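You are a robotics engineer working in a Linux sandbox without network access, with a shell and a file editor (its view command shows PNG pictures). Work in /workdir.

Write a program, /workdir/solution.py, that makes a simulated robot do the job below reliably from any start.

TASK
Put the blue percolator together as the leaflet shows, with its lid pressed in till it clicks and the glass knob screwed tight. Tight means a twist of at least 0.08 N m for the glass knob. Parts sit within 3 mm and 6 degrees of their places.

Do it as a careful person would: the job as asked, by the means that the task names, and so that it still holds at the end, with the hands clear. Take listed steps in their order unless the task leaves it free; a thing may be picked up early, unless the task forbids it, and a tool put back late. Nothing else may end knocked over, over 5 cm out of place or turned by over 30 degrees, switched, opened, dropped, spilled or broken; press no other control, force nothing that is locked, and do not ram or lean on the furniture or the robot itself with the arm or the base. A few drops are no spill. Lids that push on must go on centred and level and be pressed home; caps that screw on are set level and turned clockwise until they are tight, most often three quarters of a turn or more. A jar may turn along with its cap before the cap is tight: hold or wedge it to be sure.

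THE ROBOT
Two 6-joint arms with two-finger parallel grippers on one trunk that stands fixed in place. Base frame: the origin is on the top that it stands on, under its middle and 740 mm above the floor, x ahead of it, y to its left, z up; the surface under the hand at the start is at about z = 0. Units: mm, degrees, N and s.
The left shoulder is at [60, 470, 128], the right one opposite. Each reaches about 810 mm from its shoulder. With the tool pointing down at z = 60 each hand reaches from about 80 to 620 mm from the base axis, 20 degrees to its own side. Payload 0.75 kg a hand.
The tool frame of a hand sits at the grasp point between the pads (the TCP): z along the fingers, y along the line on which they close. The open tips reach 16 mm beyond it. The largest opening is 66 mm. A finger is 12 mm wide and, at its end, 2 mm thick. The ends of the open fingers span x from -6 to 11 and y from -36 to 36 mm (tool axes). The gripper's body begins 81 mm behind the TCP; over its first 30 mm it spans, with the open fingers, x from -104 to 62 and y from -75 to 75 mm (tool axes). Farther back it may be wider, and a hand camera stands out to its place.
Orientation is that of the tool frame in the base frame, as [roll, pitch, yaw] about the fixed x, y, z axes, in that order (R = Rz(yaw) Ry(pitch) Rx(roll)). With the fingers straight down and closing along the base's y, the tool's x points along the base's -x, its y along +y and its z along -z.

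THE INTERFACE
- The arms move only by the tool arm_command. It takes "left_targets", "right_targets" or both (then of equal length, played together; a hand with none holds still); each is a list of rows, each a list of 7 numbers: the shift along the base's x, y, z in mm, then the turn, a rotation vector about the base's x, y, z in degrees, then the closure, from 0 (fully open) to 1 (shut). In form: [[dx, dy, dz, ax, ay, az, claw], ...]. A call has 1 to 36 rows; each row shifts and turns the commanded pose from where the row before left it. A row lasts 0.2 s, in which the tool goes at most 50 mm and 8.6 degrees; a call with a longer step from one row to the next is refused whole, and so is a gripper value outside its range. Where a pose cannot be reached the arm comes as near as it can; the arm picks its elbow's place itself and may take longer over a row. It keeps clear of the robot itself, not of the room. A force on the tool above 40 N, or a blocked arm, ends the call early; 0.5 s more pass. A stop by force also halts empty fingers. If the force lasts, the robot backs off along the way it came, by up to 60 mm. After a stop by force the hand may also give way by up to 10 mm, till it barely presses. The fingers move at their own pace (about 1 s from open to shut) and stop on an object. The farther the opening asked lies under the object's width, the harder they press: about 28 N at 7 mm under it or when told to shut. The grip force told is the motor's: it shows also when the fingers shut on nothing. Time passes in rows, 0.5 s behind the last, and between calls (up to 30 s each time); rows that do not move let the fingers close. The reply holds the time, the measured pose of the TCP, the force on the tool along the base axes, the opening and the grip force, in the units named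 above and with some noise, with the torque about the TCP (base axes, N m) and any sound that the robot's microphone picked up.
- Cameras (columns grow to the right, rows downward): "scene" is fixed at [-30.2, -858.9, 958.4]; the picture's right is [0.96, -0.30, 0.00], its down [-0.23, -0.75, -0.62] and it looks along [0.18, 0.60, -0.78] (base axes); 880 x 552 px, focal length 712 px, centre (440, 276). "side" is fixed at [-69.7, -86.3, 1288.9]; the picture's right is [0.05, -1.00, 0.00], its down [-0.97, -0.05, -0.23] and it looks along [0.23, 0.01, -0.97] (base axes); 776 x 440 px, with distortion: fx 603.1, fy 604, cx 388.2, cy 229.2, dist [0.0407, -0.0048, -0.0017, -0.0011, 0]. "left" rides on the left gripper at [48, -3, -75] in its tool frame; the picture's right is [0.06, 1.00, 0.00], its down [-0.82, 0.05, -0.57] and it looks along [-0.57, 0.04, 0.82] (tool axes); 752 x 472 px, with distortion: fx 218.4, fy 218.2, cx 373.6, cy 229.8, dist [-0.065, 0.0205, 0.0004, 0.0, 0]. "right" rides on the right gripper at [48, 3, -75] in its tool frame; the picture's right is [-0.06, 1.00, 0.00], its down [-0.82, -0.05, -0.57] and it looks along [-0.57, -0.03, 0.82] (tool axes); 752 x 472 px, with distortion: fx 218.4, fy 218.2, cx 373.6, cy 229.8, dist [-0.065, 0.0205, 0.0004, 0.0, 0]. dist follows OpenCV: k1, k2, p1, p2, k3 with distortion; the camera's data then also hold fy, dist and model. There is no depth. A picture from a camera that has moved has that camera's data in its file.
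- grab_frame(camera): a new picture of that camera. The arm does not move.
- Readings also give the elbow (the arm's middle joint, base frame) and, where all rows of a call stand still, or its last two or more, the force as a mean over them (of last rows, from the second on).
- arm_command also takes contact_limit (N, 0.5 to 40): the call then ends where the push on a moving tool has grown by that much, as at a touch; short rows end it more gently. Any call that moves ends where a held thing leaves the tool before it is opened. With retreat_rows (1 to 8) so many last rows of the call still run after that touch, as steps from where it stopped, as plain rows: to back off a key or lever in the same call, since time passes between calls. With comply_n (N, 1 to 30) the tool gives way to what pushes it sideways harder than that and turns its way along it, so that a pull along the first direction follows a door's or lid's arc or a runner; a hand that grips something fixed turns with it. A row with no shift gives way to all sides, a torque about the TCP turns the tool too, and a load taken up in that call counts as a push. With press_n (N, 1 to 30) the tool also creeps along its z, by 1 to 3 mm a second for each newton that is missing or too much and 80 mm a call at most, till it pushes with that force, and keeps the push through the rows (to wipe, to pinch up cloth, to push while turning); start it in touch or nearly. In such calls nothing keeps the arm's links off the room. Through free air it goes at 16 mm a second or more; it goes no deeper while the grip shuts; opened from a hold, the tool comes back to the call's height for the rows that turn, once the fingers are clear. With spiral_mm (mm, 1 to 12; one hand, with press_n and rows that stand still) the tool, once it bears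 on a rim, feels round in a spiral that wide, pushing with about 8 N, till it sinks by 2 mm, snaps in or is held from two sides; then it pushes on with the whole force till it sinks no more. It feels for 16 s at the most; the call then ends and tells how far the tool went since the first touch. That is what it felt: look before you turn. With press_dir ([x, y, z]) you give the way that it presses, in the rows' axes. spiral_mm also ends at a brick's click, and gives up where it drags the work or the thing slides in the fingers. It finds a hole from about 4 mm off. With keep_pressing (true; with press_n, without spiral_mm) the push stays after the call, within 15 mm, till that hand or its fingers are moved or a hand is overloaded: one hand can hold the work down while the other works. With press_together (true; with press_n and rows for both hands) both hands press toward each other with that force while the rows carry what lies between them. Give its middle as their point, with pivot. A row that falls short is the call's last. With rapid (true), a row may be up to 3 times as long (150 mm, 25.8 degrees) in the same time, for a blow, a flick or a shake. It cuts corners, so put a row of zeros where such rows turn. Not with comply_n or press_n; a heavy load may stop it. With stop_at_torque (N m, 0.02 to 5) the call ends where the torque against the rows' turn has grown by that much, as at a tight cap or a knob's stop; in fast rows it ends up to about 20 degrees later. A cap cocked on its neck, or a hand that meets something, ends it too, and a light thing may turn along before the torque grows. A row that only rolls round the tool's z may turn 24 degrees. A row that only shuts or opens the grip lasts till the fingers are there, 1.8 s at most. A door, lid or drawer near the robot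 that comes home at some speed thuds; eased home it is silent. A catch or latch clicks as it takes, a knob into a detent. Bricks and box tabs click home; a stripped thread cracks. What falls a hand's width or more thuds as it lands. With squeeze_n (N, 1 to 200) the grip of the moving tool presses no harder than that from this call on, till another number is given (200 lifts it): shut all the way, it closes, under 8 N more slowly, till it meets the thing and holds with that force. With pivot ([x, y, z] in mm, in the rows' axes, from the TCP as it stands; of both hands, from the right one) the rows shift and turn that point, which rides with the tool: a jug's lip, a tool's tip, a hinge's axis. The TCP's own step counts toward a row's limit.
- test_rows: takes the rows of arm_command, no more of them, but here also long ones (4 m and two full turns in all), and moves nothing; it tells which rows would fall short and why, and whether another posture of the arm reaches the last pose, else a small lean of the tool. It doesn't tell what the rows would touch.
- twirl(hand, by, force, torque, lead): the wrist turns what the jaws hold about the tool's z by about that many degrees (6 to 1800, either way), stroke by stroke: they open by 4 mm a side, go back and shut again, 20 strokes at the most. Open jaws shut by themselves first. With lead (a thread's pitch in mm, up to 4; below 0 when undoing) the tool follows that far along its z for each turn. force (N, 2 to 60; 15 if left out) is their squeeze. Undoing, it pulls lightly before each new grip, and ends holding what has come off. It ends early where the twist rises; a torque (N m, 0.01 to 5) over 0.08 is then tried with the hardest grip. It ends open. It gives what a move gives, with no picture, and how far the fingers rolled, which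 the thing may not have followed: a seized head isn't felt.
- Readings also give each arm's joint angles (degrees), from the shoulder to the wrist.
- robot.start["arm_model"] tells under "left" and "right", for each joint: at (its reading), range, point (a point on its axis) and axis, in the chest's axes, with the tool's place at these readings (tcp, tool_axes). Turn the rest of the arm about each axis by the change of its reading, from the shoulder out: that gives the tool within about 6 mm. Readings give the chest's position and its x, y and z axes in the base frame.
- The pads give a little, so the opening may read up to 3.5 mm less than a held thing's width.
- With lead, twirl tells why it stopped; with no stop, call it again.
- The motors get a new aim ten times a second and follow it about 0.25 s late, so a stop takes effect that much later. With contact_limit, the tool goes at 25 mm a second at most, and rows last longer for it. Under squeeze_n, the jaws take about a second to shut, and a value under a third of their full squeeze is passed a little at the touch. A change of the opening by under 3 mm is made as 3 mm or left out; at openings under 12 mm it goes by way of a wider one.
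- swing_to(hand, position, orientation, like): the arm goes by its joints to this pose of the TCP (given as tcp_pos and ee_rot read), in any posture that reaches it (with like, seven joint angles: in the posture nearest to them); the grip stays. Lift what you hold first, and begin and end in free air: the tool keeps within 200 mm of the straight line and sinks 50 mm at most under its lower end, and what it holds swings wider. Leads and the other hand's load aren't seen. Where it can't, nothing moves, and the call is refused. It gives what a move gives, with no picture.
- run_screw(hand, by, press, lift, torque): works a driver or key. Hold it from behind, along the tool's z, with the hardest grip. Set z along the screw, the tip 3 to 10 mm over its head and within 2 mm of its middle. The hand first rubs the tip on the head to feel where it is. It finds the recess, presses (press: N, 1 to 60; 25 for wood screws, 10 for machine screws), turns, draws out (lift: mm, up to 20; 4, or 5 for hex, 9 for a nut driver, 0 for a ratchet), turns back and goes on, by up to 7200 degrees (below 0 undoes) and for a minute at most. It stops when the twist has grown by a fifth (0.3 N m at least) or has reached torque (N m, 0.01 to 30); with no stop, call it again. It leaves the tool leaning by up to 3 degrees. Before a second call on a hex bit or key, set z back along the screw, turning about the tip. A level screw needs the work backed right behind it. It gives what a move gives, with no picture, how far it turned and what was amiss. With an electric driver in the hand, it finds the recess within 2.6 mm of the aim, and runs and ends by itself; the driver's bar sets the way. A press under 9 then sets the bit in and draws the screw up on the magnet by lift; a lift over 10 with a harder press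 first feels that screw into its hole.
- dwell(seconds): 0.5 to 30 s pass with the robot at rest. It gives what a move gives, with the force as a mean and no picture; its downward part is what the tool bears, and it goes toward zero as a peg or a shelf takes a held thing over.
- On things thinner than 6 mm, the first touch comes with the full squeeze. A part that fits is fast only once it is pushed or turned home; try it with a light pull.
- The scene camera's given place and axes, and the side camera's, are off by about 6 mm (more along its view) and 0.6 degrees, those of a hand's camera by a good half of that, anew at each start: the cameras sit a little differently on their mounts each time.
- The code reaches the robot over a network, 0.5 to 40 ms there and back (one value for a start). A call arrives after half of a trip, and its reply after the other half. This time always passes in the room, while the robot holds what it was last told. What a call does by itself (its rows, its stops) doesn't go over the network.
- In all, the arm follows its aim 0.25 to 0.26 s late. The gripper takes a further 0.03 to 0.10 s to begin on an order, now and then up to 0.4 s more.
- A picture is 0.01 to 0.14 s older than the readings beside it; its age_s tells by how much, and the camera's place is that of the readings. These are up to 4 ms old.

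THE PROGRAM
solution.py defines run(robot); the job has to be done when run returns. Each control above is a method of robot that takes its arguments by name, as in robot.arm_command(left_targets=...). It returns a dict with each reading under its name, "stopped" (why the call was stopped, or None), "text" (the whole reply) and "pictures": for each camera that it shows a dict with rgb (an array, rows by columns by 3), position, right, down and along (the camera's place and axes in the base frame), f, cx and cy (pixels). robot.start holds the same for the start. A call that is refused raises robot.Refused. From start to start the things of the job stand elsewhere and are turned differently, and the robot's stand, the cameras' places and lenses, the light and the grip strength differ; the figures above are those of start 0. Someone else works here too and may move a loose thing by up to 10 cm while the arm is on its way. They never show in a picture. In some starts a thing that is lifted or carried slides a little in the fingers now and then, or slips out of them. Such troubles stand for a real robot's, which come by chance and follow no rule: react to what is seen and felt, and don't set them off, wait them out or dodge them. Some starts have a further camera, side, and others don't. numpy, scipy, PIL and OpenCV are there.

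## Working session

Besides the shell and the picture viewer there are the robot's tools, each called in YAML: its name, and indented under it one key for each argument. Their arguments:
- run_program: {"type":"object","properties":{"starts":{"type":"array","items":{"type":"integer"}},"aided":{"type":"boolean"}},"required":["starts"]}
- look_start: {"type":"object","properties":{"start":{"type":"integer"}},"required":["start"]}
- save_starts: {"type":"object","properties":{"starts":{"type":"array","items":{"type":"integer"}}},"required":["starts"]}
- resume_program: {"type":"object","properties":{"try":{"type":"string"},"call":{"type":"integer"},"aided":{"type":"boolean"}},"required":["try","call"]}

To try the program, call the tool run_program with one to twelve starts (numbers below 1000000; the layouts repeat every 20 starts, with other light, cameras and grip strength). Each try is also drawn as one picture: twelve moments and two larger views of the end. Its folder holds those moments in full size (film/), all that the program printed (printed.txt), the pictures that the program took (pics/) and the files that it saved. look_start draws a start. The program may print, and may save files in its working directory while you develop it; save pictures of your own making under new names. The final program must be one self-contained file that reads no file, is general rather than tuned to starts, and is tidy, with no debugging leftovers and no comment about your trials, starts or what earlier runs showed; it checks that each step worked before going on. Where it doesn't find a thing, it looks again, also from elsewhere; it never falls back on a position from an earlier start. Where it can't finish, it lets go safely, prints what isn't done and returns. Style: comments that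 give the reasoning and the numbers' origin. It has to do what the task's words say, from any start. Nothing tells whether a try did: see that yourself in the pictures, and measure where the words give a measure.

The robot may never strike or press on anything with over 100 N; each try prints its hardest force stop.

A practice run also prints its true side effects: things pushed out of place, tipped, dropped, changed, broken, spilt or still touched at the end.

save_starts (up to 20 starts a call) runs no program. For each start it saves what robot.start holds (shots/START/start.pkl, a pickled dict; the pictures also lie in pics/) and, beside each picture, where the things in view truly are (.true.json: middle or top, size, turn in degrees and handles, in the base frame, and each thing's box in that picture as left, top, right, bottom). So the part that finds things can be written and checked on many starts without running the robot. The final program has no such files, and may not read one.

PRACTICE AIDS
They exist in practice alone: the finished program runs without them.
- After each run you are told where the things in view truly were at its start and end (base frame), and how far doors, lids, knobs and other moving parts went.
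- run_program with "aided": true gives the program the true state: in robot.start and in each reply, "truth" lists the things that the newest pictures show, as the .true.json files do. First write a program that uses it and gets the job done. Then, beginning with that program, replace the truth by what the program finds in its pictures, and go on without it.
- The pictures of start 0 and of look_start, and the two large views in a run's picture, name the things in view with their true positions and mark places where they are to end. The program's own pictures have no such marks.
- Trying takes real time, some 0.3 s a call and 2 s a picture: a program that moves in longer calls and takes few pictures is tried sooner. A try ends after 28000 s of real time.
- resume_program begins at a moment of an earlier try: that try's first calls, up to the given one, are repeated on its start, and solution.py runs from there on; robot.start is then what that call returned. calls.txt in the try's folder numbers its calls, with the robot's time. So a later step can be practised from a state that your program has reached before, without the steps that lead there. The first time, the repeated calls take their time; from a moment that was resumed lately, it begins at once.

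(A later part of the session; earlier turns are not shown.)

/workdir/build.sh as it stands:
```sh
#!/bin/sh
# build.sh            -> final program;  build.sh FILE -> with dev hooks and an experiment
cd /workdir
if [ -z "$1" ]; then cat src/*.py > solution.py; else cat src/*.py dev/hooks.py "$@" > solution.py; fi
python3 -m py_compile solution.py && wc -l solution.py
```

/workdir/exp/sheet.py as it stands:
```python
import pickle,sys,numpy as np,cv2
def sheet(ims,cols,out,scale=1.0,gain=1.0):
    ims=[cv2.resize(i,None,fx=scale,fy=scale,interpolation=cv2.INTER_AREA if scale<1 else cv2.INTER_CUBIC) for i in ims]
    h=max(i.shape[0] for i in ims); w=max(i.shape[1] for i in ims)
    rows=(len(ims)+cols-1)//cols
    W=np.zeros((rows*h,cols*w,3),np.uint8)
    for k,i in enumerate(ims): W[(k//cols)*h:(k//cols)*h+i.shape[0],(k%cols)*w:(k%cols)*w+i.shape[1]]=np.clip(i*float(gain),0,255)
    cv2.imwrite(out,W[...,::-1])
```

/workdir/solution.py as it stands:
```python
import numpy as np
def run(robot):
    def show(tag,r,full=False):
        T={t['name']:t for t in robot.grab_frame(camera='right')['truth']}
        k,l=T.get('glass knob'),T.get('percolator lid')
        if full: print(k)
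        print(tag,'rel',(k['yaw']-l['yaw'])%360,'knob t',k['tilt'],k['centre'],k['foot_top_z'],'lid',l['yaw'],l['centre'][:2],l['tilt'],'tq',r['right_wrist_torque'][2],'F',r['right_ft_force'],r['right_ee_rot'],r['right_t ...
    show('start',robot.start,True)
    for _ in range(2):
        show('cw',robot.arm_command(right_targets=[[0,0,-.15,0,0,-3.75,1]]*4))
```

```bash
cd /workdir && cat src/d_plan.py
```

```text
# ---------------------------------------------------------------- finding a way

TIP = np.array([4.5, 0.0, 16.5])  # the middle between the fingertips' ends, tool frame
CAMERA = np.array([48.0, 0.0, -75.0])
OVER_THINGS = 6  # the extra cost of a millimetre that a part is carried over something
PARK = {side: pose([300, place[1], 330], downward(0)) for side, place in SHOULDER.items()}


def hand_points(gap, slim=False):
    """Points on the hand, tool frame: the fingers, the box that the task gives, the wrist.

    Pictures show that the body is a cross within that box; slim leaves out the box's empty corners.
    """
    fingers = [(x, side * (gap / 2 + y), z) for side in (1, -1) for x, y, z in
               [(0, 2, 16), (10, 2, 16), (-6, 3, 0), (12, 9, 0), (-13, 5, -20), (16, 18, -20),
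                (-22, 7, -45), (22, 28, -40), (-27, 25, -65), (28, 30, -65)]]
    body = [(x, y, z) for x in np.linspace(-104, 62, 8) for y in np.linspace(-75, 75, 7)
            for z in (-81, -125) if z == -81 or x in (-104, 62) or abs(y) == 75]
    if slim:
        body = [p for x, y, z in body for p in ((x, np.clip(y, -32, 32), z), (np.clip(x, -35, 35), y, z))]
    wrist = [(*(45 * way(a)[:2]), z) for a in range(0, 360, 45) for z in (-160, -200, -235)]
    return np.array(fingers + body + wrist + [(60, -20, -62), (60, 20, -62)], float)


def part_points(name, T):
    """Points on a part at T."""
    shape = SHAPES[name]
    corners = [(r, z) for r, z in shape.profile if r > 0.6 * shape.radius]
    return carried(T, [r * way(a) + z * UP for r, z in corners for a in range(0, 360, 30)] + [shape.height * UP])


class Room:
    """What is in the way: upright cylinders, rods, and the leaflet on its stand."""

    def __init__(self, world, but=()):
        # The camera mast and the arms' bases, measured in pictures.
        self.posts = [(0, 0, 50, 45), (0, 0, 35, 100)]
        for x, y, _ in SHOULDER.values():
            self.posts += [(x, y, 100, 20), (x, y, 90, 75), (x, y, 60, 165), (x - 130, y, 75, 70)]
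        self.rods = [(np.array([0, 0, 90.0]), np.array([-160, 0, 560.0]), 22)]
        self.leaflet = world.leaflet
        for name in world.anchor:
            if name in but or world.holder[name]:
                continue
            T, shape = world.where(name), SHAPES[name]
            middle, top = shape.middle(T), shape.span(T)[1]
            if name == "stem":  # a rod on a foot
                self.rods.append((T[:3, 3], carried(T, UP * shape.height), 12))
                middle, top = T[:3, 3], T[2, 3] + shape.radius
            self.posts.append((*middle[:2], shape.radius, top))
            if name == "pot":  # handle and spout stand out to 98 mm; all round, while their side is unknown
                for heading in world.handles:
                    self.posts += [(*(T[:2, 3] + r * way(heading)[:2]), 14, top) for r in (66, 87)]

    def clearance(self, points):
        """The distance of each point from the nearest thing."""
        x, y, z = np.moveaxis(points, -1, 0)
        room = []
        for px, py, radius, top in self.posts:
            out, over = np.hypot(x - px, y - py) - radius, z - top
            room.append(np.where((out > 0) & (over > 0), np.hypot(out, over), np.maximum(out, over)))
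        for a, b, radius in self.rods:
            along = np.clip((points - a) @ (b - a) / norm(b - a) ** 2, 0, 1)
            room.append(norm(points - a - along[..., None] * (b - a), axis=-1) - radius)
        if self.leaflet is not None:
            u, v, w = np.moveaxis(carried(inverse(self.leaflet), points), -1, 0)
            room.append(np.max([abs(u) - 210, 0.454 * w - 0.891 * (v + 96), w - 265,
                                0.21 * w + 0.978 * (v - 96)], axis=0))
        return np.min(room, axis=0)

    def around(self, tools, points):
        """The least clearance of these points of the tool, at each of its poses."""
        return self.clearance(np.array([carried(T, points) for T in tools])).min(1)


def polar(side, tool):
    """A tool pose as bearing and distance from the shoulder, height, heading off the bearing, and the rest."""
    out = tool[:3, 3] - SHOULDER[side]
    bearing, heading = heading_of(out), heading_of(tool[:3, 1]) - 90
    return np.r_[bearing, norm(out[:2]), tool[2, 3], (heading - bearing + 180) % 360 - 180,
                 turn_of(turn([0, 0, -heading]) @ tool[:3, :3] @ downward(0))]


def from_polar(side, p):
    return pose([*(SHOULDER[side] + p[1] * way(p[0]))[:2], p[2]],
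                turn([0, 0, p[0] + p[3]]) @ turn(p[4:]) @ downward(0))


def route(side, start, goal, room, hand, load):
    """The cost and the poses of the best way round the shoulder, for these points of the hand and its load.

    It keeps 30 mm clear. An empty hand stays up; a load is kept low and off other things, in case it slips.
    On the way the tool tilts by 25 degrees at most, which the wrist can follow at every heading.
    """
    a, b = polar(side, start), polar(side, shifted(goal, z=15))
    count = int(max(norm(goal[:2, 3] - start[:2, 3]) / 30, abs(b[0] + b[3] - a[0] - a[3]) / 8)) + 2
    points, up, ways = np.vstack([hand, load]), np.eye(7)[2], []
    for bulge in (0, -70, 70, -140):
        steps = np.linspace(*[np.r_[p[:4], p[4:] * 25 / max(25, norm(p[4:]))] for p in (a, b)], count)
        steps[:, 1] += bulge * np.sin(np.linspace(0, np.pi, count))
        flat = np.array([carried(from_polar(side, p * (1 - up)), points) for p in steps])
        heights = 45 - flat[..., 2].min(1) if len(load) else np.full(count, max(a[2], b[2]))
        heights[[0, -1]] = np.maximum(heights[[0, -1]], [a[2], b[2]])
        tight = np.ones(count, bool)
        while tight.any():
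            tight[tight] = room.clearance(flat[tight] + heights[tight, None, None] * UP).min(1) < 30
            tight &= heights < 330
            heights[tight] += 20
        # Up once and down once, a step early and a step late, as the arm cuts corners.
        early = np.maximum.accumulate(np.r_[heights[1:], heights[-1]].clip(heights[0]))
        late = np.maximum.accumulate(np.r_[heights[-2::-1], heights[0]].clip(heights[-1]))[::-1]
        steps = [a] + [p * (1 - up) + z * up for p, z in zip(steps, np.minimum(early, late))] + [b]
        tools = [start]
        for p, q in zip(steps, steps[1:]):
            if norm(q - p) > 0.5:
                tools += [reachable(side, from_polar(side, r), 5)
                          for r in np.linspace(p, q, int(abs(q - p)[2] / 30 + norm((q - p)[4:]) / 15) + 2)[1:]]
        tools = tools[1:] + [goal]
        clear = room.around(tools, points)
        lengths = norm(np.diff([T[:3, 3] for T in [start] + tools], axis=0), axis=1)
        if len(load):
            held = np.array([carried(T, load) for T in tools])
            lengths *= 1 + held[..., 2].min(1) / 100 + OVER_THINGS * (room.clearance(held * [1, 1, 0]).min(1) < 10)
        if clear.min() > min(0, room.around([start, goal], points).min()) - 3:
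            ways.append((lengths.sum() + (np.maximum(0, 30 - clear) ** 2).sum(), tools))
    return min(ways, key=lambda w: w[0], default=(np.inf, None))


# How each part is taken: the fingertips' height on it, the gap that then reads, the opening (the
# basket is taken by its inner tube), the most that the tool may tilt before a finger fouls the
# part or the pot, how far aside it is held for a look past it, and its foot's height in the pot.
Grip = namedtuple("Grip", "tip width opening tilt aside seat")
GRIPS = {"stem": Grip(108, 7.6, 26, 24, 0, 4), "basket": Grip(29.5, 13.6, 25, 12, 47, 76),
         "plate": Grip(10.5, 19.0, 44, 18, 47, 116), "lid": Grip(22.5, 33.2, 58, 18, 47, 129),
         "knob": Grip(7.5, 31.8, 60, 18, 35, 155.5)}
# How each is pinched when it has fallen over: how far off and up its axis (the lid, by its skirt), how far
# the tips go past that point, the gap and the opening, and the lean from which it surely falls back on its foot.
Pinch = namedtuple("Pinch", "out up depth width opening lean")
PINCHES = {"stem": Pinch(0, 42, 4, 7.6, 26, 15), "basket": Pinch(0, 22, 6, 59, 66, 20),
           "plate": Pinch(0, 6.5, 3, 61, 66, 75), "lid": Pinch(41.4, 0.5, 0.5, 3, 14, 75),
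           "knob": Pinch(0, 14, 4, 31.8, 60, 15)}
# The leans at which each part can come to rest on the top.
RESTS = {"stem": (0, 99), "basket": (0, 90, 180), "plate": (0, 180), "lid": (0, 180),
         "knob": (0, 49, 95, 126, 180)}
TURNING_TIP = 15.5  # the knob sinks 5.5 mm into its socket, so it is turned with a higher grip than it is carried
MOUTH = {"stem": ("pot", 135), "basket": ("stem", 135), "plate": ("stem", 135), "lid": ("pot", 135),
         "knob": ("lid", 28)}  # the part that each goes into or over, and the height on it
KNOB_STOPS = [(-8, 0), (30, 0)]  # the knob is turned from its seat up to where the hand swings back
HOVER, NEAR = 65, 15  # heights of the fingertips over a part's top, for the two looks before a grasp


def hold_for(name, tilt, tip=None):
    """A part's pose in the tool frame once it is grasped; a tilt dips one corner of the fingertips."""
    R = downward(0, tilt)
    return inverse(pose(((tip or GRIPS[name].tip) + 5 * abs(np.sin(np.radians(tilt)))) * UP - R @ TIP, R))


def overlap(name, hold):
    """How far an upright part stands up between the fingers."""
    return max(0.0, SHAPES[name].height - carried(inverse(hold), TIP)[2])


def tool_for(hold, place, heading):
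    """The tool's pose at which a part, held so, stands upright at this place."""
    R = swing(downward(heading) @ hold[:3, 2], UP) @ downward(heading)
    return pose(place - R @ hold[:3, 3], R)


def leaning(name, hold, lean):
    """The hold to give tool_for so that the part rests with this lean, which spares the tool as much tilt."""
    R = swing(hold[:3, 2], -UP, lean) @ hold[:3, :3]
    T = pose(R=R.T) @ hold
    return pose(R @ [*SHAPES[name].middle(T)[:2], SHAPES[name].span(T)[0]], R)


def fouls_top(tool, hand):
    """Whether the hand would touch the top if it tilted 7 degrees more than meant."""
    return (carried(tool, hand)[:, 2] < 1.5 + 0.12 * (TIP[2] - hand[:, 2])).any()


def gets_there(side, tool, hand):
    """Whether the arm takes this pose: it refuses to bring the hand under 90 mm within 112 mm of its own axis."""
    x, y, z = (carried(tool, hand) - SHOULDER[side] * [1, 1, 0]).T
    return not ((np.hypot(x, y) < 115) & (z < 93)).any() and not fouls_top(tool, hand) and in_reach(side, tool)


def in_bounds(tool, hand):
    """Whether the hand keeps well off the mast's head, and off a wall at the top's far edge (640 mm or more)."""
    x, y, z = carried(tool, hand).T
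    return x.max() < 605 and not ((np.hypot(x + 90, y) < 130) & (z > 250)).any()


def clearance_at(room, side, name, hold, place, heading, stops):
    """The hand's least clearance with the part at these (up, ahead) from the place; -1 out of reach."""
    hand = hand_points(GRIPS[name].opening)
    tools = [tool_for(hold, place + up * UP + ahead * way(heading), heading) for up, ahead in stops]
    return room.around(tools, hand).min() if all(gets_there(side, T, hand) for T in tools) else -1.0


def stance(room, side, name, hold, place, stops):
    """The cost and the heading of the best stance at a place: facing outward, and 20 mm clear."""
    best, out = (np.inf, None), place - SHOULDER[side]
    for off in sorted(range(-135, 136, 15), key=abs) if norm(out[:2]) < 660 else ():
        if abs(off) / 12 < best[0]:
            clear = clearance_at(room, side, name, hold, place, heading_of(out) + off, stops)
            cost = abs(off) / 12 + max(0, 20 - clear) ** 2 / 5
            if clear > 3 and cost < best[0]:
                best = (cost, heading_of(out) + off)
    return best


def stance_on_top(room, side, name, hold, place):
    """The stance for taking a part from the top, or for putting it there."""
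    over = overlap(name, hold)
    return stance(room, side, name, hold, place, [(0, 0), (over + NEAR, 0), (over + HOVER, 0)])


def knob_stroke(room, side, hold, place):
    """The longest run of headings, clockwise, through which the hand can turn the knob at this place."""
    bearing, runs = heading_of(place - SHOULDER[side]), [[]]
    for off in range(150, -151, -10):
        if clearance_at(room, side, "knob", hold, place, bearing + off, KNOB_STOPS) > 12:
            runs[-1].append(bearing + off)
        else:
            runs.append([])
    return max(runs, key=len)


def stance_at_pot(world, side, name, hold):
    """The stance for putting a part in. The knob's is the start of a stroke, tilted only for want of reach."""
    room, tilt = Room(world, but=world.together("pot")), 180 - lean_of(hold)
    base, height = MOUTH[name]
    mouth = carried(world.where(base), height * UP)
    if tilt > (14 if name == "knob" else GRIPS[name].tilt + 8):
        return np.inf, None
    if name == "knob":
        stroke = knob_stroke(room, side, hold, mouth)
        return (8 - len(stroke) / 4 + 2 * tilt**2, stroke[0]) if len(stroke) > 7 else (np.inf, None)
    return stance(room, side, name, hold, mouth, [(35, GRIPS[name].aside), (GRIPS[name].seat - mouth[2], 0)])


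def free_spots(room, name):
    """Places well inside the top's edges where a part can stand with room round it."""
    spots = np.array([(x, y, 0.0) for x in range(20, 461, 30) for y in range(-330, 331, 30)])
    return spots[room.clearance(spots + 3 * UP) > SHAPES[name].radius + 35]


def over_pot(world, T):
    """Whether a part at T is in the pot or on it."""
    return bool(norm(T[:2, 3] - world.where("pot")[:2, 3]) < SHAPES["pot"].radius)


def stands(world, T):
    """Whether a part at T stands upright on the top."""
    return lean_of(T) < 8 and T[2, 3] < 6 and not over_pot(world, T)


# One leg of a part's way: the arm, the tool's pose and the grip to take it with, the spot on the top to put
# it down at (None: it goes into the pot if it can), and the key under which a failure to take it is noted.
Leg = namedtuple("Leg", "side tool grip spot key")


def plan(world, name, failed):
    """The next leg for a part that stands on the top; None if no arm can bring it to the pot.

    Often no arm reaches both the part and the pot; then it goes by way of the top between the arms.
    Each time that an arm and a tilt have failed counts against them.
    """
    room, most = Room(world, but=[name]), GRIPS[name].tilt
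    means = list(itertools.product(SHOULDER, (0, most / 2, most, -most / 2, -most)))
    holds = [hold_for(name, tilt) for _, tilt in means]
    leg = np.array([25 + abs(tilt) for _, tilt in means])  # the cost of carrying the part once

    def costs(place):
        return np.array([stance_on_top(room, side, name, hold, place)[0] for (side, _), hold in zip(means, holds)])
    first = costs(world.where(name)[:3, 3]) + leg + [20 * failed.count(m) ** 2 for m in means]
    last = np.array([stance_at_pot(world, side, name, hold)[0] for (side, _), hold in zip(means, holds)])
    best = (min(first + last), means[np.argmin(first + last)], None)
    if best[0] > 2 * min(leg):
        spots = free_spots(room, name)
        table = np.array([costs(spot) for spot in spots])
        onward = (table + leg + last).min(1)
        onward = np.minimum(onward, (table + leg + (table + onward[:, None]).min(0)).min(1))
        # Of equally good spots, one that has room and lies on the way.
        detour = sum(norm(spots - world.where(end)[:3, 3], axis=1) for end in (name, "pot"))
        total = first + table + (onward + 150 / room.clearance(spots + 3 * UP) + detour / 150)[:, None]
        spot, how = np.unravel_index(total.argmin(), total.shape)
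        if total.min() < best[0]:
            best = (total.min(), means[how], spots[spot])
    if np.isfinite(best[0]):
        (side, tilt), T = best[1], world.where(name)
        heading = stance_on_top(room, side, name, hold_for(name, tilt), T[:3, 3])[1]
        return Leg(side, tool_for(hold_for(name, tilt), T[:3, 3], heading), GRIPS[name], best[2], (side, tilt))
    return None


def ways_to_take(name, T):
    """The poses of the tool in which the fingers fit on a part at T, each with its grip."""
    grip, pinch = GRIPS[name], PINCHES[name]
    for spin, tilt in itertools.product(heading_of(T[2, :3]) + np.arange(0, 360, 15), range(-180, 180, 5)):
        R = downward(spin, tilt)
        if T[2, :3] @ R[:, 2] > -0.62:  # over 52 degrees from pointing down, the hand would lie on the top
            continue
        if abs(tilt) <= (grip.tilt if name == "basket" else 40):
            hold = hold_for(name, tilt, max(grip.tip, SHAPES[name].height - 20))
            yield T @ tool_for(hold, np.zeros(3), spin), grip
        elif lean_of(T) > 30 or name == "basket":
            for out in {pinch.out, -pinch.out}:
                yield T @ pose(pinch.up * UP + out * R[:, 1] - R @ (TIP - pinch.depth * UP), R), pinch


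def can_rest(name, hold, lean):
    """Whether the hand clears the top when the part, held so, rests on it with this lean."""
    return not fouls_top(tool_for(leaning(name, hold, lean), np.zeros(3), 0), hand_points(PINCHES[name].opening))


def can_stand(name, hold):
    return can_rest(name, hold, min(PINCHES[name].lean, 180 - lean_of(hold)))


def plan_rescue(world, name, T, failed=()):
    """The leg for a part at T that has fallen over, onto the pot or into a tight place; None if there is none.

    Its lean is best shared evenly between the tool's tilts at taking it and at standing it up.
    """
    room, legs = Room(world, but=[name] + world.together("pot") * over_pot(world, T)), []
    ways = [(0, *entry) for entry in ways_to_take(name, T)]
    if name == "knob":  # it is round enough to be taken as if it stood, if only to be laid down elsewhere
        ways += [(300, *entry) for entry in ways_to_take(name, pose(SHAPES[name].middle(T) - 15 * UP))]
    for (cost, tool, grip), side in itertools.product(ways, SHOULDER):
        if in_reach(side, tool):
            off, hold = polar(side, tool)[3], inverse(tool) @ T
            leg = Leg(side, tool, grip, None, (side, round(off / 45), grip.width))
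            cost = cost or (180 - lean_of(hold)) ** 2 / 100 + 50 * (not can_stand(name, hold))
            cost += (180 - lean_of(tool)) ** 2 / 100 + abs(off) / 12 + 20 * failed.count(leg.key) ** 2
            legs.append((cost, leg))
    best = (np.inf, None)
    for cost, leg in sorted(legs, key=lambda entry: entry[0]):
        hand, tools = hand_points(leg.grip.opening), [shifted(leg.tool, z=z) for z in (0, 40, 100)]
        if cost < best[0] and in_bounds(leg.tool, hand) and all(gets_there(leg.side, t, hand) for t in tools):
            clear = room.around(tools, hand_points(leg.grip.opening, slim=True)).min()
            if clear > 3 and cost + max(0, 20 - clear) ** 2 / 5 < best[0]:
                best = (cost + max(0, 20 - clear) ** 2 / 5, leg)
    return best[1]


def plan_setting(world, arm, name, wanted):
    """The spot (the wanted one, else a near and roomy one), the heading and the lean to put the held part down.

    A part that was pinched as it lay may ask for more tilt than the hand has. It is then left to fall back
    on its foot, or else laid down where and how the next grip can stand it up.
    """
    room, held, shoulder = Room(world), world.where(name), SHOULDER[arm.side]
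    spots = free_spots(room, name)
    costs = norm(spots - arm.tool[:3, 3], axis=1) + 8 * np.maximum(0, 120 - room.clearance(spots + 3 * UP))
    costs += 8 * np.maximum(0, norm(spots - shoulder, axis=1) - 500)
    spots = spots[np.argsort(costs * (spots != wanted).any(1))]
    for lean in [lean for lean in range(0, PINCHES[name].lean + 1, 5) if can_rest(name, held, lean)]:
        for spot in spots:
            heading = stance_on_top(room, arm.side, name, leaning(name, held, lean), spot)[1]
            if heading is not None:
                return spot, heading, lean
    leans = [lean for lean in (*RESTS[name][1:], 180 - lean_of(held)) if can_rest(name, held, lean)]
    for lean, spot, off in itertools.product(leans, spots[:20], (90, -90, 45, -45, 0)):
        hold, heading = leaning(name, held, lean), heading_of(spot - shoulder) + off
        if clearance_at(room, arm.side, name, hold, spot, heading, [(0, 0), (HOVER, 0)]) > 20:
            T = tool_for(hold, spot, heading) @ held
            leg = plan_rescue(world, name, T)
            # No one grip turns a part by over 110 degrees.
            if leg and (can_stand(name, inverse(leg.tool) @ T) or lean > 110 + PINCHES[name].lean):
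                return spot, heading, lean
    raise Failed("there is no room to put the %s down" % name)
```

```bash
cd /workdir && cat dev/hooks.py dev/off.py tmp/mont.py; ls runs/046_start312 runs/046_start314; ls runs | tail -30; df -h . | tail -1; nproc
```

```text
# ======== development hooks (not part of the final program)
import pickle, time, os, copy, traceback
np.set_printoptions(precision=1,suppress=True,linewidth=200)
NAMES={'percolator pot':'pot','pump stem':'stem','percolator basket':'basket','spreader plate':'plate','percolator lid':'lid','glass knob':'knob','leaflet':'leaflet'}
LOG=[]
def log(*a): LOG.append('%4d '%SPY.n+' '.join(str(x) for x in a))
class Spy:
    def __init__(s,robot):
        global SPY; SPY=s
        s.r=robot; s.start=robot.start; s.Refused=robot.Refused; s.n=0; s.truth={}; s.calls=[]; s.shots=[]; s.states=[]; s.note(robot.start); s.t=0
        if not {'left','right'}<=set(robot.start.get('pictures',{})) or 'left_tcp_pos' not in robot.start:
            s.start=dict(robot.dwell(seconds=.5)); s.start['pictures']={}; s.n=3
            for c in ('left','right'): r=robot.grab_frame(camera=c); s.note(r); s.start['pictures'].update(r['pictures'])
    def note(s,r):
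        s.fresh=set()
        for t in r.get('truth') or []:
            if t['name'] in NAMES: s.truth[NAMES[t['name']]]=t; s.fresh.add(NAMES[t['name']])
    def __getattr__(s,name):
        f=getattr(s.r,name)
        def g(**kw):
            r=f(**kw); s.n+=1; s.note(r); s.t=r.get('t',s.t)
            s.calls.append((s.n,name,kw,{k:v for k,v in r.items() if k!='pictures'}))
            if name!='grab_frame':
                extra=[l for l in r['text'].split('\n') if not l.startswith(('t:','left_','right_','chest','left joints allow','right joints allow','stops so far'))]
                if r.get('stopped') or extra: log('   !!',r.get('stopped'),' | '.join(extra)[:300])
            return r
        return g
def dev_draw(shot,ms,tag,n):
    im=((shot.rgb/255)**.75*255).astype(np.uint8); z=2
    out=cv2.resize(im[:430,126:626],None,fx=z,fy=z,interpolation=cv2.INTER_CUBIC)
    for name,m,ok in ms:
        if m.count:
            for q in m.project(m.shift)[0]: cv2.circle(out,tuple(np.round(((q-[126,0]+.5)*z-.5)*16).astype(int)),14,(255,0,0) if ok else (255,255,0),-1,cv2.LINE_AA,4)
    out=out[::-1,::-1].copy()
    t='%d %s '%(n,tag)+' '.join('%s %.2f'%(a,m.share) for a,m,ok in ms if m.count)
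    cv2.putText(out,t,(4,24),0,.8,(0,0,0),4); cv2.putText(out,t,(4,24),0,.8,(255,255,0),2)
    os.makedirs('dbg',exist_ok=True); cv2.imwrite('dbg/%04d.jpg'%n,out[...,::-1],[1,85])
def tr(n):
    t=SPY.truth.get(n); return '' if not t else '{%s %s t%s y%.0f z%s}'%(n,t['centre'][:2],t['tilt'],t['yaw'],t['foot_top_z'][0])
MS=[]; STACK=[]; WORLD=[None]
_match,_accept=World.match,World.accept
def match_(self,shot,name,last=None):
    m=_match(self,shot,name,last)
    if self is WORLD[0]: MS.append([name,m,False])
    return m
def accept_(self,m):
    _accept(self,m)
    for e in MS:
        if e[1] is m: e[2]=True
World.match,World.accept=match_,accept_
_look=Job.look
def look_(self,arm,fingers=False):
    W=WORLD[0]=self.world; MS.clear(); before=copy.deepcopy((W.x,W.P,W.anchor,W.holder,W.leaflet,W.handles,W.on))
    s=_look(self,arm,fingers); h=self.held(arm); tag=STACK[-1] if STACK else ''
    log('  look',' '.join('%s%s %.2f/%d/s%.0f'%('' if ok else '~',n,m.share,m.count,m.surprise) for n,m,ok in MS if m.count and (n!='tool' or not ok)),
        ('| hand %s lean %s gap %.1f %s'%(W.where(h)[:3,3],np.degrees(W.where(h)[:2,2]),arm.gap,tr(h))) if h else '')
    dev_draw(s,list(MS),tag,SPY.n); SPY.shots.append((SPY.n,tag,arm.side,s.mount,s.gap,before,copy.deepcopy(SPY.truth)))
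    return s
Job.look=look_
def traced(cls,name,after=None,save=False):
    f=getattr(cls,name)
    def g(self,*a,**k):
        if cls is Job and name!='find': log(name,*[x.side if isinstance(x,Arm) else (x.side,polar(x.side,x.tool).round(),type(x.grip).__name__,x.spot) if isinstance(x,Leg) else x for x in a if not(isinstance(x,np.ndarray) and x.ndim>1) and not isinstance(x,list)]); STACK.append(name)
        if save: SPY.states.append((SPY.n,name,dev_state(self)))
        n=SPY.n
        try: r=f(self,*a,**k)
        finally:
            if cls is Job and name!='find': STACK.pop()
        if after and SPY.n>n: after(self,r,SPY.n-n,*a)
        return r
    setattr(cls,name,g)
def dev_state(job):
    W=job.world
    return copy.deepcopy(dict(world=W.__dict__,job={k:v for k,v in job.__dict__.items() if k not in('world','arms')},arms={s:{k:v for k,v in a.__dict__.items() if k not in('robot','world')} for s,a in job.arms.items()}))
def dev_restore(job,run,n):
    st=[s for s in pickle.load(open('/workdir/runs/%s/calls.pkl'%run,'rb'))[2] if s[0]==n][0][2]
    job.world.__dict__.update(st['world']); job.__dict__.update(st['job'])
    for s,a in job.arms.items(): a.__dict__.update(st['arms'][s])
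def found(job,r,k,name):
    W=job.world; log('found',' '.join('%s %s'%(n,(W.where(n)[:2,3]-SPY.truth[n]['centre'][:2]) if n in SPY.truth else W.where(n)[:2,3]) for n in W.anchor if not W.holder[n]),'handle',list(W.handles)[:1],'leaflet',None if W.leaflet is None else W.leaflet[:2,3],tr('pot'))
traced(Job,'find',found)
for n_ in ('pick','fit','put_down','screw','recover','press_home','add','seek','hunt'): traced(Job,n_,save=True)
traced(Job,'leave',lambda j,r,k,arm,n:log('  seat',j.world.where(n)[:3,3]-j.world.where('pot')[:3,3],'lean %.1f'%lean_of(j.world.where(n)),tr(n),tr('pot')))
traced(Job,'inspect',lambda j,r,k,n,p,*x:log('  located %.2f'%r[0],*(() if r[1] is None else (SHAPES[n].middle(r[1]),'lean %.0f az %.0f'%(lean_of(r[1]),heading_of(r[1][:3,2])))),tr(n)))
traced(Arm,'approach',lambda a,r,k,goal,pt,w:log('  approach',k,'calls',a.miss(goal,pt),'drag %.1f'%a.drag))
traced(Arm,'lower',lambda a,r,k,goal,pt,*x:log('  lower',r,k,'calls',a.miss(goal,pt),'F %.1f drag %.1f'%(a.force,a.drag)))
_twist=Job.twist
def twist_(self,arm,*a):
    k=len(SPY.calls); r=_twist(self,arm,*a); C=[c[3] for c in SPY.calls[k:] if c[1]=='arm_command']
    log('  twist',r,'\n        tq',' '.join('%d'%round(100*c[arm.side+'_wrist_torque'][2]) for c in C),'\n        Fz',' '.join('%.0f'%c[arm.side+'_ft_force'][2] for c in C),'\n        z ',' '.join('%.1f'%c[arm.side+'_tcp_pos'][2] for c in C),'gap',arm.gap)
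    if SPY.truth: SPY.grab_frame(camera=arm.side); log('   ',tr('knob'),tr('lid'),tr('pot'))
    return r
Job.twist=twist_
_ps=plan_setting
def plan_setting(world,arm,name,wanted):
    r=_ps(world,arm,name,wanted); log('  setting',r,polar(arm.side,tool_for(leaning(name,world.where(name),r[2]),r[0],r[1])).round()); return r
_print=print
def print(*a): log('PRINT',*a); _print(SPY.n,*[str(x).replace('; the commanded pose is now the measured one','').replace(' (the readings are from after the stop)','') for x in a])
_run=run
def run(robot):
    spy=Spy(robot); t0=time.time()
    try: _run(spy)
    except Exception: log(traceback.format_exc()); _print(traceback.format_exc()[-600:])
    finally:
        _print('calls',spy.n,'t',spy.t,'real %.0f'%(time.time()-t0))
        open('log.txt','w').write('\n'.join(LOG)+'\n'); pickle.dump((spy.calls,spy.shots,spy.states),open('calls.pkl','wb'))
# offline helpers
import sys,glob,pickle,time,os
os.environ.setdefault('OMP_NUM_THREADS','1'); os.environ.setdefault('OPENBLAS_NUM_THREADS','1')
sys.path.insert(0,'/workdir/exp')
exec(compile(''.join(open(f).read() for f in sorted(glob.glob('/workdir/src/*.py'))),'all_src','exec'))
from sheet import sheet
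np.set_printoptions(precision=2,suppress=True,linewidth=200)
NAMES={'percolator pot':'pot','pump stem':'stem','percolator basket':'basket','spreader plate':'plate','percolator lid':'lid','glass knob':'knob','leaflet':'leaflet'}
def load(run):
    L=pickle.load(open(f'/workdir/runs/{run}/log.pkl','rb')); M={}
    for sd in ('left','right'):
        A=[inverse(read_pose(l['state'],sd))@camera_pose(l['pictures'][sd]) for l in L if sd in l['pictures']]
        if A: A=np.mean(A,0); M[sd]=pose(A[:3,3],nearest_rotation(A[:3,:3]))
    S=[]
    for l in L:
        c=list(l['pictures'])[0]
        s=Shot(l['pictures'][c],c,M[c],l['state'][c+'_finger_gap']) if c in M else None; S.append(s)
    T={NAMES[t['name']]:t for l in L for t in l.get('truth',[])}
    import json
    for f in glob.glob('/workdir/shots/%d/pics/*.true.json'%(int(run.split('start')[1])%20)):
        for t in json.load(open(f))['things']: T.setdefault(NAMES[t['name']],t)
    return S,T
def draw(shot,ms,crop=None,zoom=3,gam=.7,mask=False):
    im=((shot.rgb/255)**gam*255).astype(np.uint8)
    if mask: im[shot.free==0]=im[shot.free==0]//2+np.array([0,60,0],np.uint8)
    P=[m.project(m.shift)[0] for m in ms]
    if crop is None and sum(map(len,P)):
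        A=np.vstack(P); c=(A.min(0)+A.max(0))/2; h=max(np.ptp(A,axis=0).max()/2+8,24); crop=(c[0]-h,c[1]-h,2*h,2*h); zoom=200/h
    if crop is None: crop=(176,0,400,400); zoom=1
    x0,y0,w,h=crop
    out=cv2.warpAffine(im,np.array([[zoom,0,-x0*zoom],[0,zoom,-y0*zoom]],float),(int(round(w*zoom)),int(round(h*zoom))),flags=cv2.INTER_CUBIC)
    for p in P:
        for q in p: cv2.circle(out,tuple(np.round((q-[x0,y0])*zoom*16).astype(int)),16,(255,0,0),-1,cv2.LINE_AA,4)
    return out
def label(im,t):
    cv2.putText(im,t,(4,16),0,.5,(0,0,0),3); cv2.putText(im,t,(4,16),0,.5,(255,255,0),1); return im
import json
def picture(run,n,cam):
    f=f'/workdir/runs/{run}/pics/%03d_{cam}'%n; p=json.load(open(f+'.json')); p['rgb']=cv2.imread(f+'.png')[...,::-1]; return p
def load2(run,want=lambda n,tag:True):
    out=[]; calls,shots=pickle.load(open(f'/workdir/runs/{run}/calls.pkl','rb'))[:2]
    files=sorted(k for k in (int(os.path.basename(f).split('_')[0]) for f in glob.glob(f'/workdir/runs/{run}/pics/*.png')) if k)
    grabs=[c[0] for c in calls if c[1]=='grab_frame']; file=dict(zip(grabs[::-1],files[::-1]))
    for n,tag,side,mount,gap,before,truth in shots:
        if not want(n,tag): continue
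        k=max(c[0] for c in calls if c[1]=='grab_frame' and c[0]<=n and c[2]['camera']==side)
        s=Shot(picture(run,file[k],side),side,mount,gap); W=World(); W.x,W.P,W.anchor,W.holder,W.leaflet=before[:5]; W.on=before[6] if len(before)>6 else {n:'pot' if not W.holder[n] and W.where(n)[2,3]>2 else None for n in W.anchor}; W.mask_fingers(s)
        s.n,s.tag,s.W,s.truth,s.run=n,tag,W,truth,run; out.append(s)
    return out
import sys,glob,cv2,numpy as np,os,re
run=sys.argv[1]; a,b=map(int,sys.argv[2].split('-'))
calls=[int(l.split()[0]) for l in open('runs/%s/calls.txt'%run) if 'grab_frame' in l]
P=sorted(glob.glob('runs/%s/pics/*.png'%run),key=lambda p:int(os.path.basename(p).split('_')[0])); P=P[-len(calls):]
T=[]
for c,p in zip(calls,P):
    if a<=c<=b:
        im=cv2.imread(p)[90:330,256:496][::-1,::-1]; im=cv2.resize(((im/255)**.75*255).astype(np.uint8),(380,380),interpolation=cv2.INTER_CUBIC)
        cv2.putText(im,str(c),(4,22),0,.8,(0,255,255),2); T.append(im)
while len(T)%4: T.append(T[0]*0)
cv2.imwrite(sys.argv[3],np.vstack([np.hstack(T[i:i+4]) for i in range(0,len(T),4)]))
runs/046_start312:
calls.txt
film
film.png
pics
printed.txt
solution.py

runs/046_start314:
calls.txt
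film
film.png
pics
printed.txt
solution.py
041_start302
042_start237
043_start237
044_start237
045_start207
045_start208
045_start227
045_start239
045_start241
045_start248
045_start249
045_start250
045_start251
045_start252
045_start253
045_start302
046_start312
046_start313
046_start314
046_start315
046_start316
046_start317
046_start318
046_start319
046_start320
046_start321
046_start322
046_start323
047_start314
048_start314
/dev/vda        252G   12G   70G  14% /
2
```

```bash
cd /workdir && sed -n 370,380p runs/046_start314/calls.txt | cut -c1-400; cat runs/046_start312/printed.txt; cat runs/046_start314/printed.txt; ls runs/046_start314/pics | tail -8; cat runs/046_start314/pics/$(ls runs/046_start314/pics | grep json | tail -1)
```

```text
370 365.3 s arm_command
371 366.0 s arm_command
372 366.8 s arm_command
373 367.5 s arm_command
374 368.2 s arm_command
375 368.2 s grab_frame
376 369.3 s arm_command
377 370.0 s arm_command
378 370.7 s arm_command
379 371.4 s arm_command
380 372.2 s arm_command
Setback: the basket isn't where it was.
Setback: the left arm stopped: stopped in row 1 (left hand): the held thing left the tool; the commanded pose is now the measured one.
Setback: the right arm stopped: stopped in row 3 (right hand): the held thing left the tool; the commanded pose is now the measured one.
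Setback: the right arm stopped: stopped in row 9 (right hand): the held thing left the tool; the commanded pose is now the measured one.
Stopped: the knob doesn't get tight.
Not done: the knob isn't in place.
The percolator is put together.
931_right.json
931_right.png
946_right.json
946_right.png
962_right.json
962_right.png
974_right.json
974_right.png
{"position": [180.4, -165.3, 236.2], "right": [0.635, -0.7725, 0.0059], "down": [-0.6332, -0.5161, 0.5767], "along": [-0.4425, -0.3699, -0.8169], "f": 218.4, "cx": 373.6, "cy": 229.8, "fy": 218.2, "dist": [-0.065, 0.0205, 0.0004, 0.0, 0], "model": "radial", "age_s": 0.043}
```

```bash
cd /workdir && python3 tmp/mont.py 046_start312 470-600 tmp/a.png && python3 tmp/mont.py 046_start314 330-440 tmp/b.png
```

```text
(no output)
```

View /workdir/tmp/a.png

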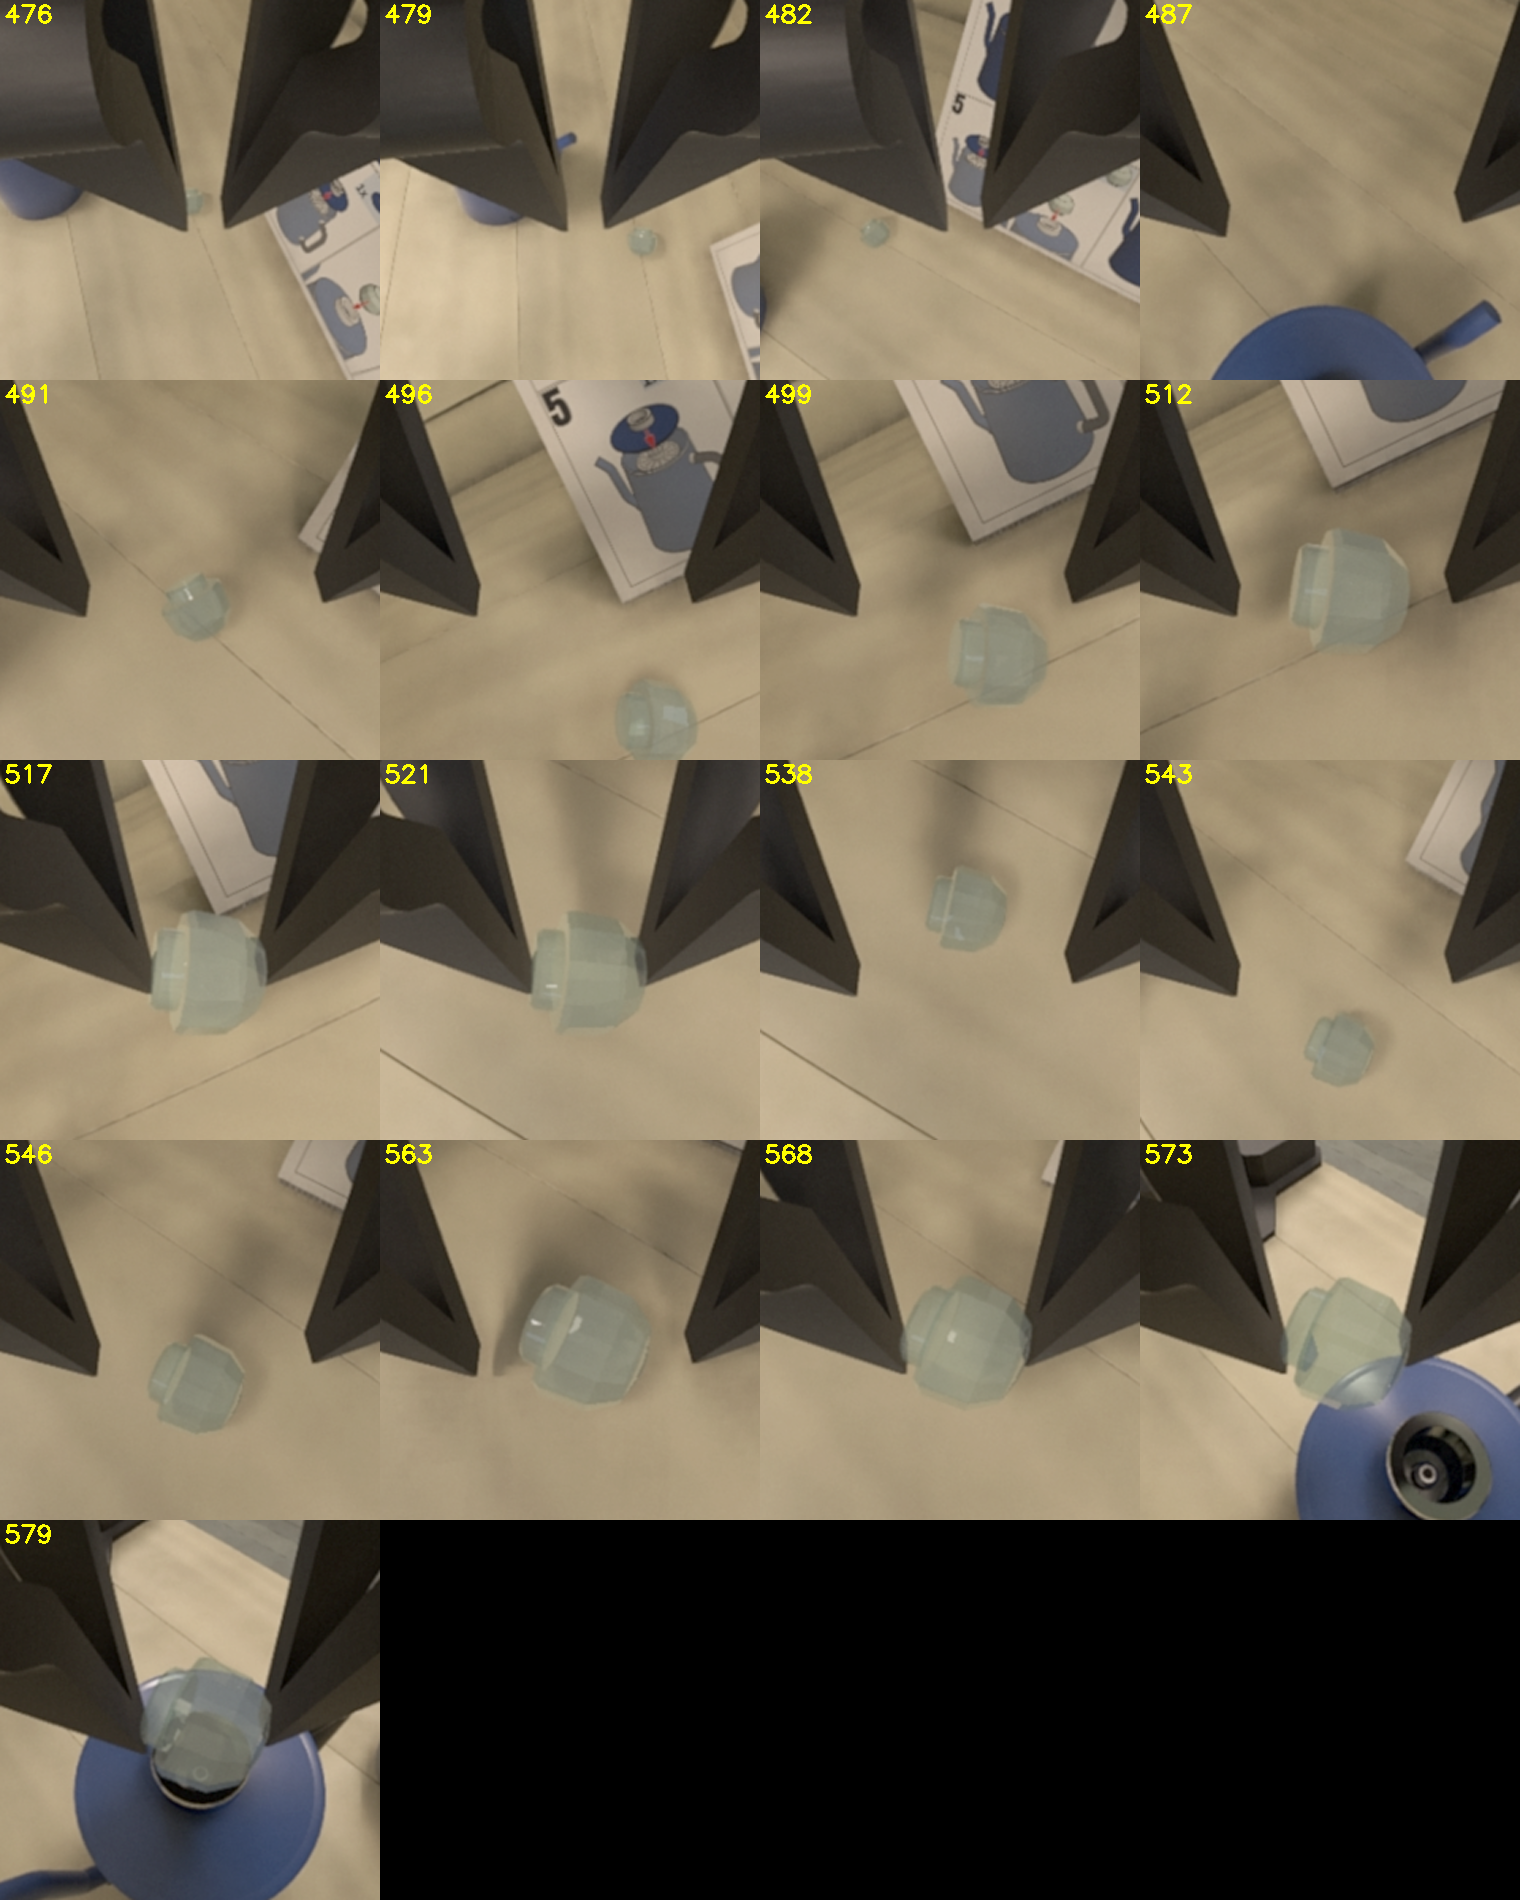

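View /workdir/tmp/b.png

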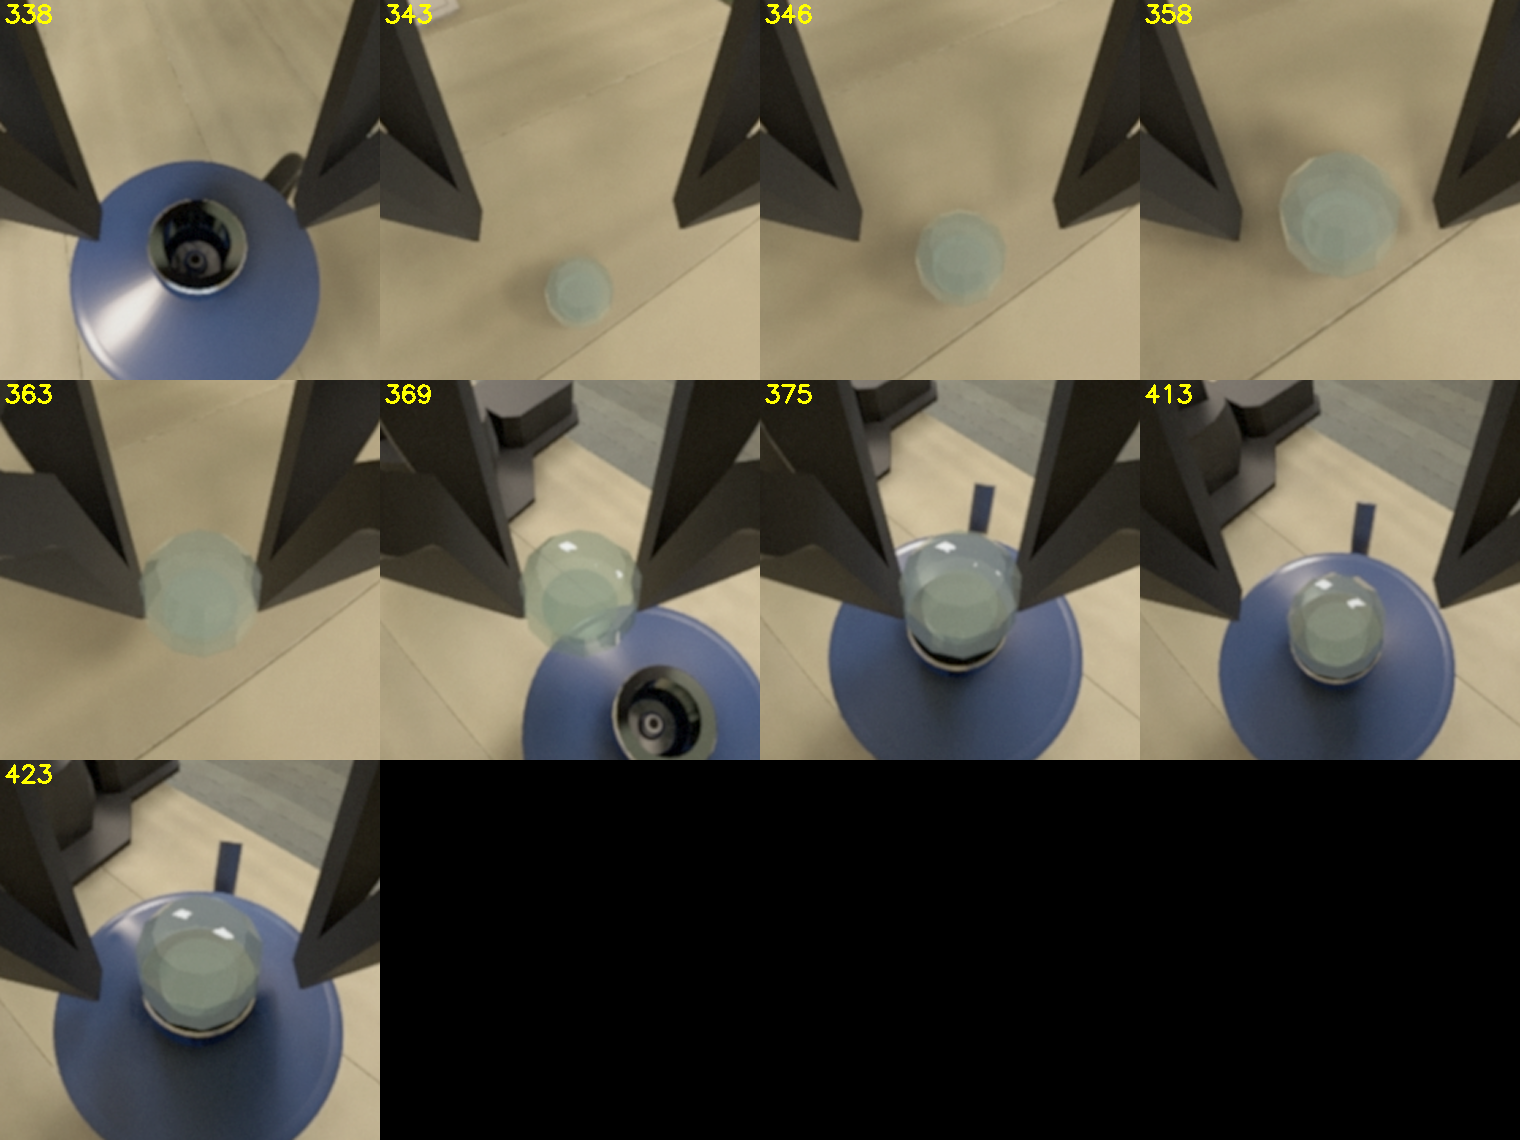

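```bash
cd /workdir && ./build.sh exp/none.py
```

```text
2129 solution.py
```

run_program:
  starts: [312,314]
  aided: true

```text
start 312: the program ran to its end; ended at 527 s after 541 calls; force stops 0; side effects: none; picture: runs/049_start312/film.png
truly, at the start (base frame, mm): percolator pot middle [152.0, -122.0, 68.0], turned 162.0 degrees; pump stem middle [172.0, 37.0, 68.0], turned -93.0 degrees; percolator basket middle [196.0, 120.0, 23.0], turned 157.0 degrees; spreader plate middle [100.0, 246.0, 9.0], turned -42.0 degrees; percolator lid middle [82.0, -295.0, 14.0], turned -105.0 degrees; glass knob middle [336.0, -350.0, 15.0], turned 41.0 degrees; leaflet middle [471.0, -459.0, 133.0], turned -94.0 degrees
truly, at the end (base frame, mm): percolator pot middle [153.0, -120.0, 68.0], turned 154.0 degrees; pump stem middle [155.0, -121.0, 72.0], turned -102.0 degrees; percolator basket middle [155.0, -120.0, 98.0], turned 154.0 degrees; spreader plate middle [155.0, -120.0, 125.0], turned -31.0 degrees; percolator lid middle [155.0, -121.0, 143.0], turned -124.0 degrees; glass knob middle [155.0, -121.0, 165.0], turned 173.0 degrees; leaflet middle [471.0, -459.0, 133.0], turned -94.0 degrees
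541 The percolator is put together.
calls 541 t 526.8 real 830

start 314: the program ran to its end; ended at 468 s after 466 calls; force stops 0; side effects: none; picture: runs/049_start314/film.png
truly, at the start (base frame, mm): percolator pot middle [152.0, -171.0, 68.0], turned 29.0 degrees; pump stem middle [373.0, -63.0, 68.0], turned 31.0 degrees; percolator basket middle [324.0, 51.0, 23.0], turned -136.0 degrees; spreader plate middle [374.0, 192.0, 9.0], turned 9.0 degrees; percolator lid middle [262.0, -418.0, 14.0], turned 58.0 degrees; glass knob middle [210.0, -569.0, 15.0], turned 176.0 degrees; leaflet middle [563.0, -414.0, 133.0], turned -84.0 degrees
truly, at the end (base frame, mm): percolator pot middle [151.0, -168.0, 68.0], turned 25.0 degrees; pump stem middle [150.0, -169.0, 72.0], turned 150.0 degrees; percolator basket middle [150.0, -169.0, 98.0], turned -129.0 degrees; spreader plate middle [150.0, -168.0, 125.0], turned -20.0 degrees; percolator lid middle [150.0, -168.0, 143.0], turned 112.0 degrees; glass knob middle [150.0, -168.0, 165.0], turned 72.0 degrees; leaflet middle [563.0, -414.0, 133.0], turned -84.0 degrees
466 The percolator is put together.
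calls 466 t 468.1 real 742
```

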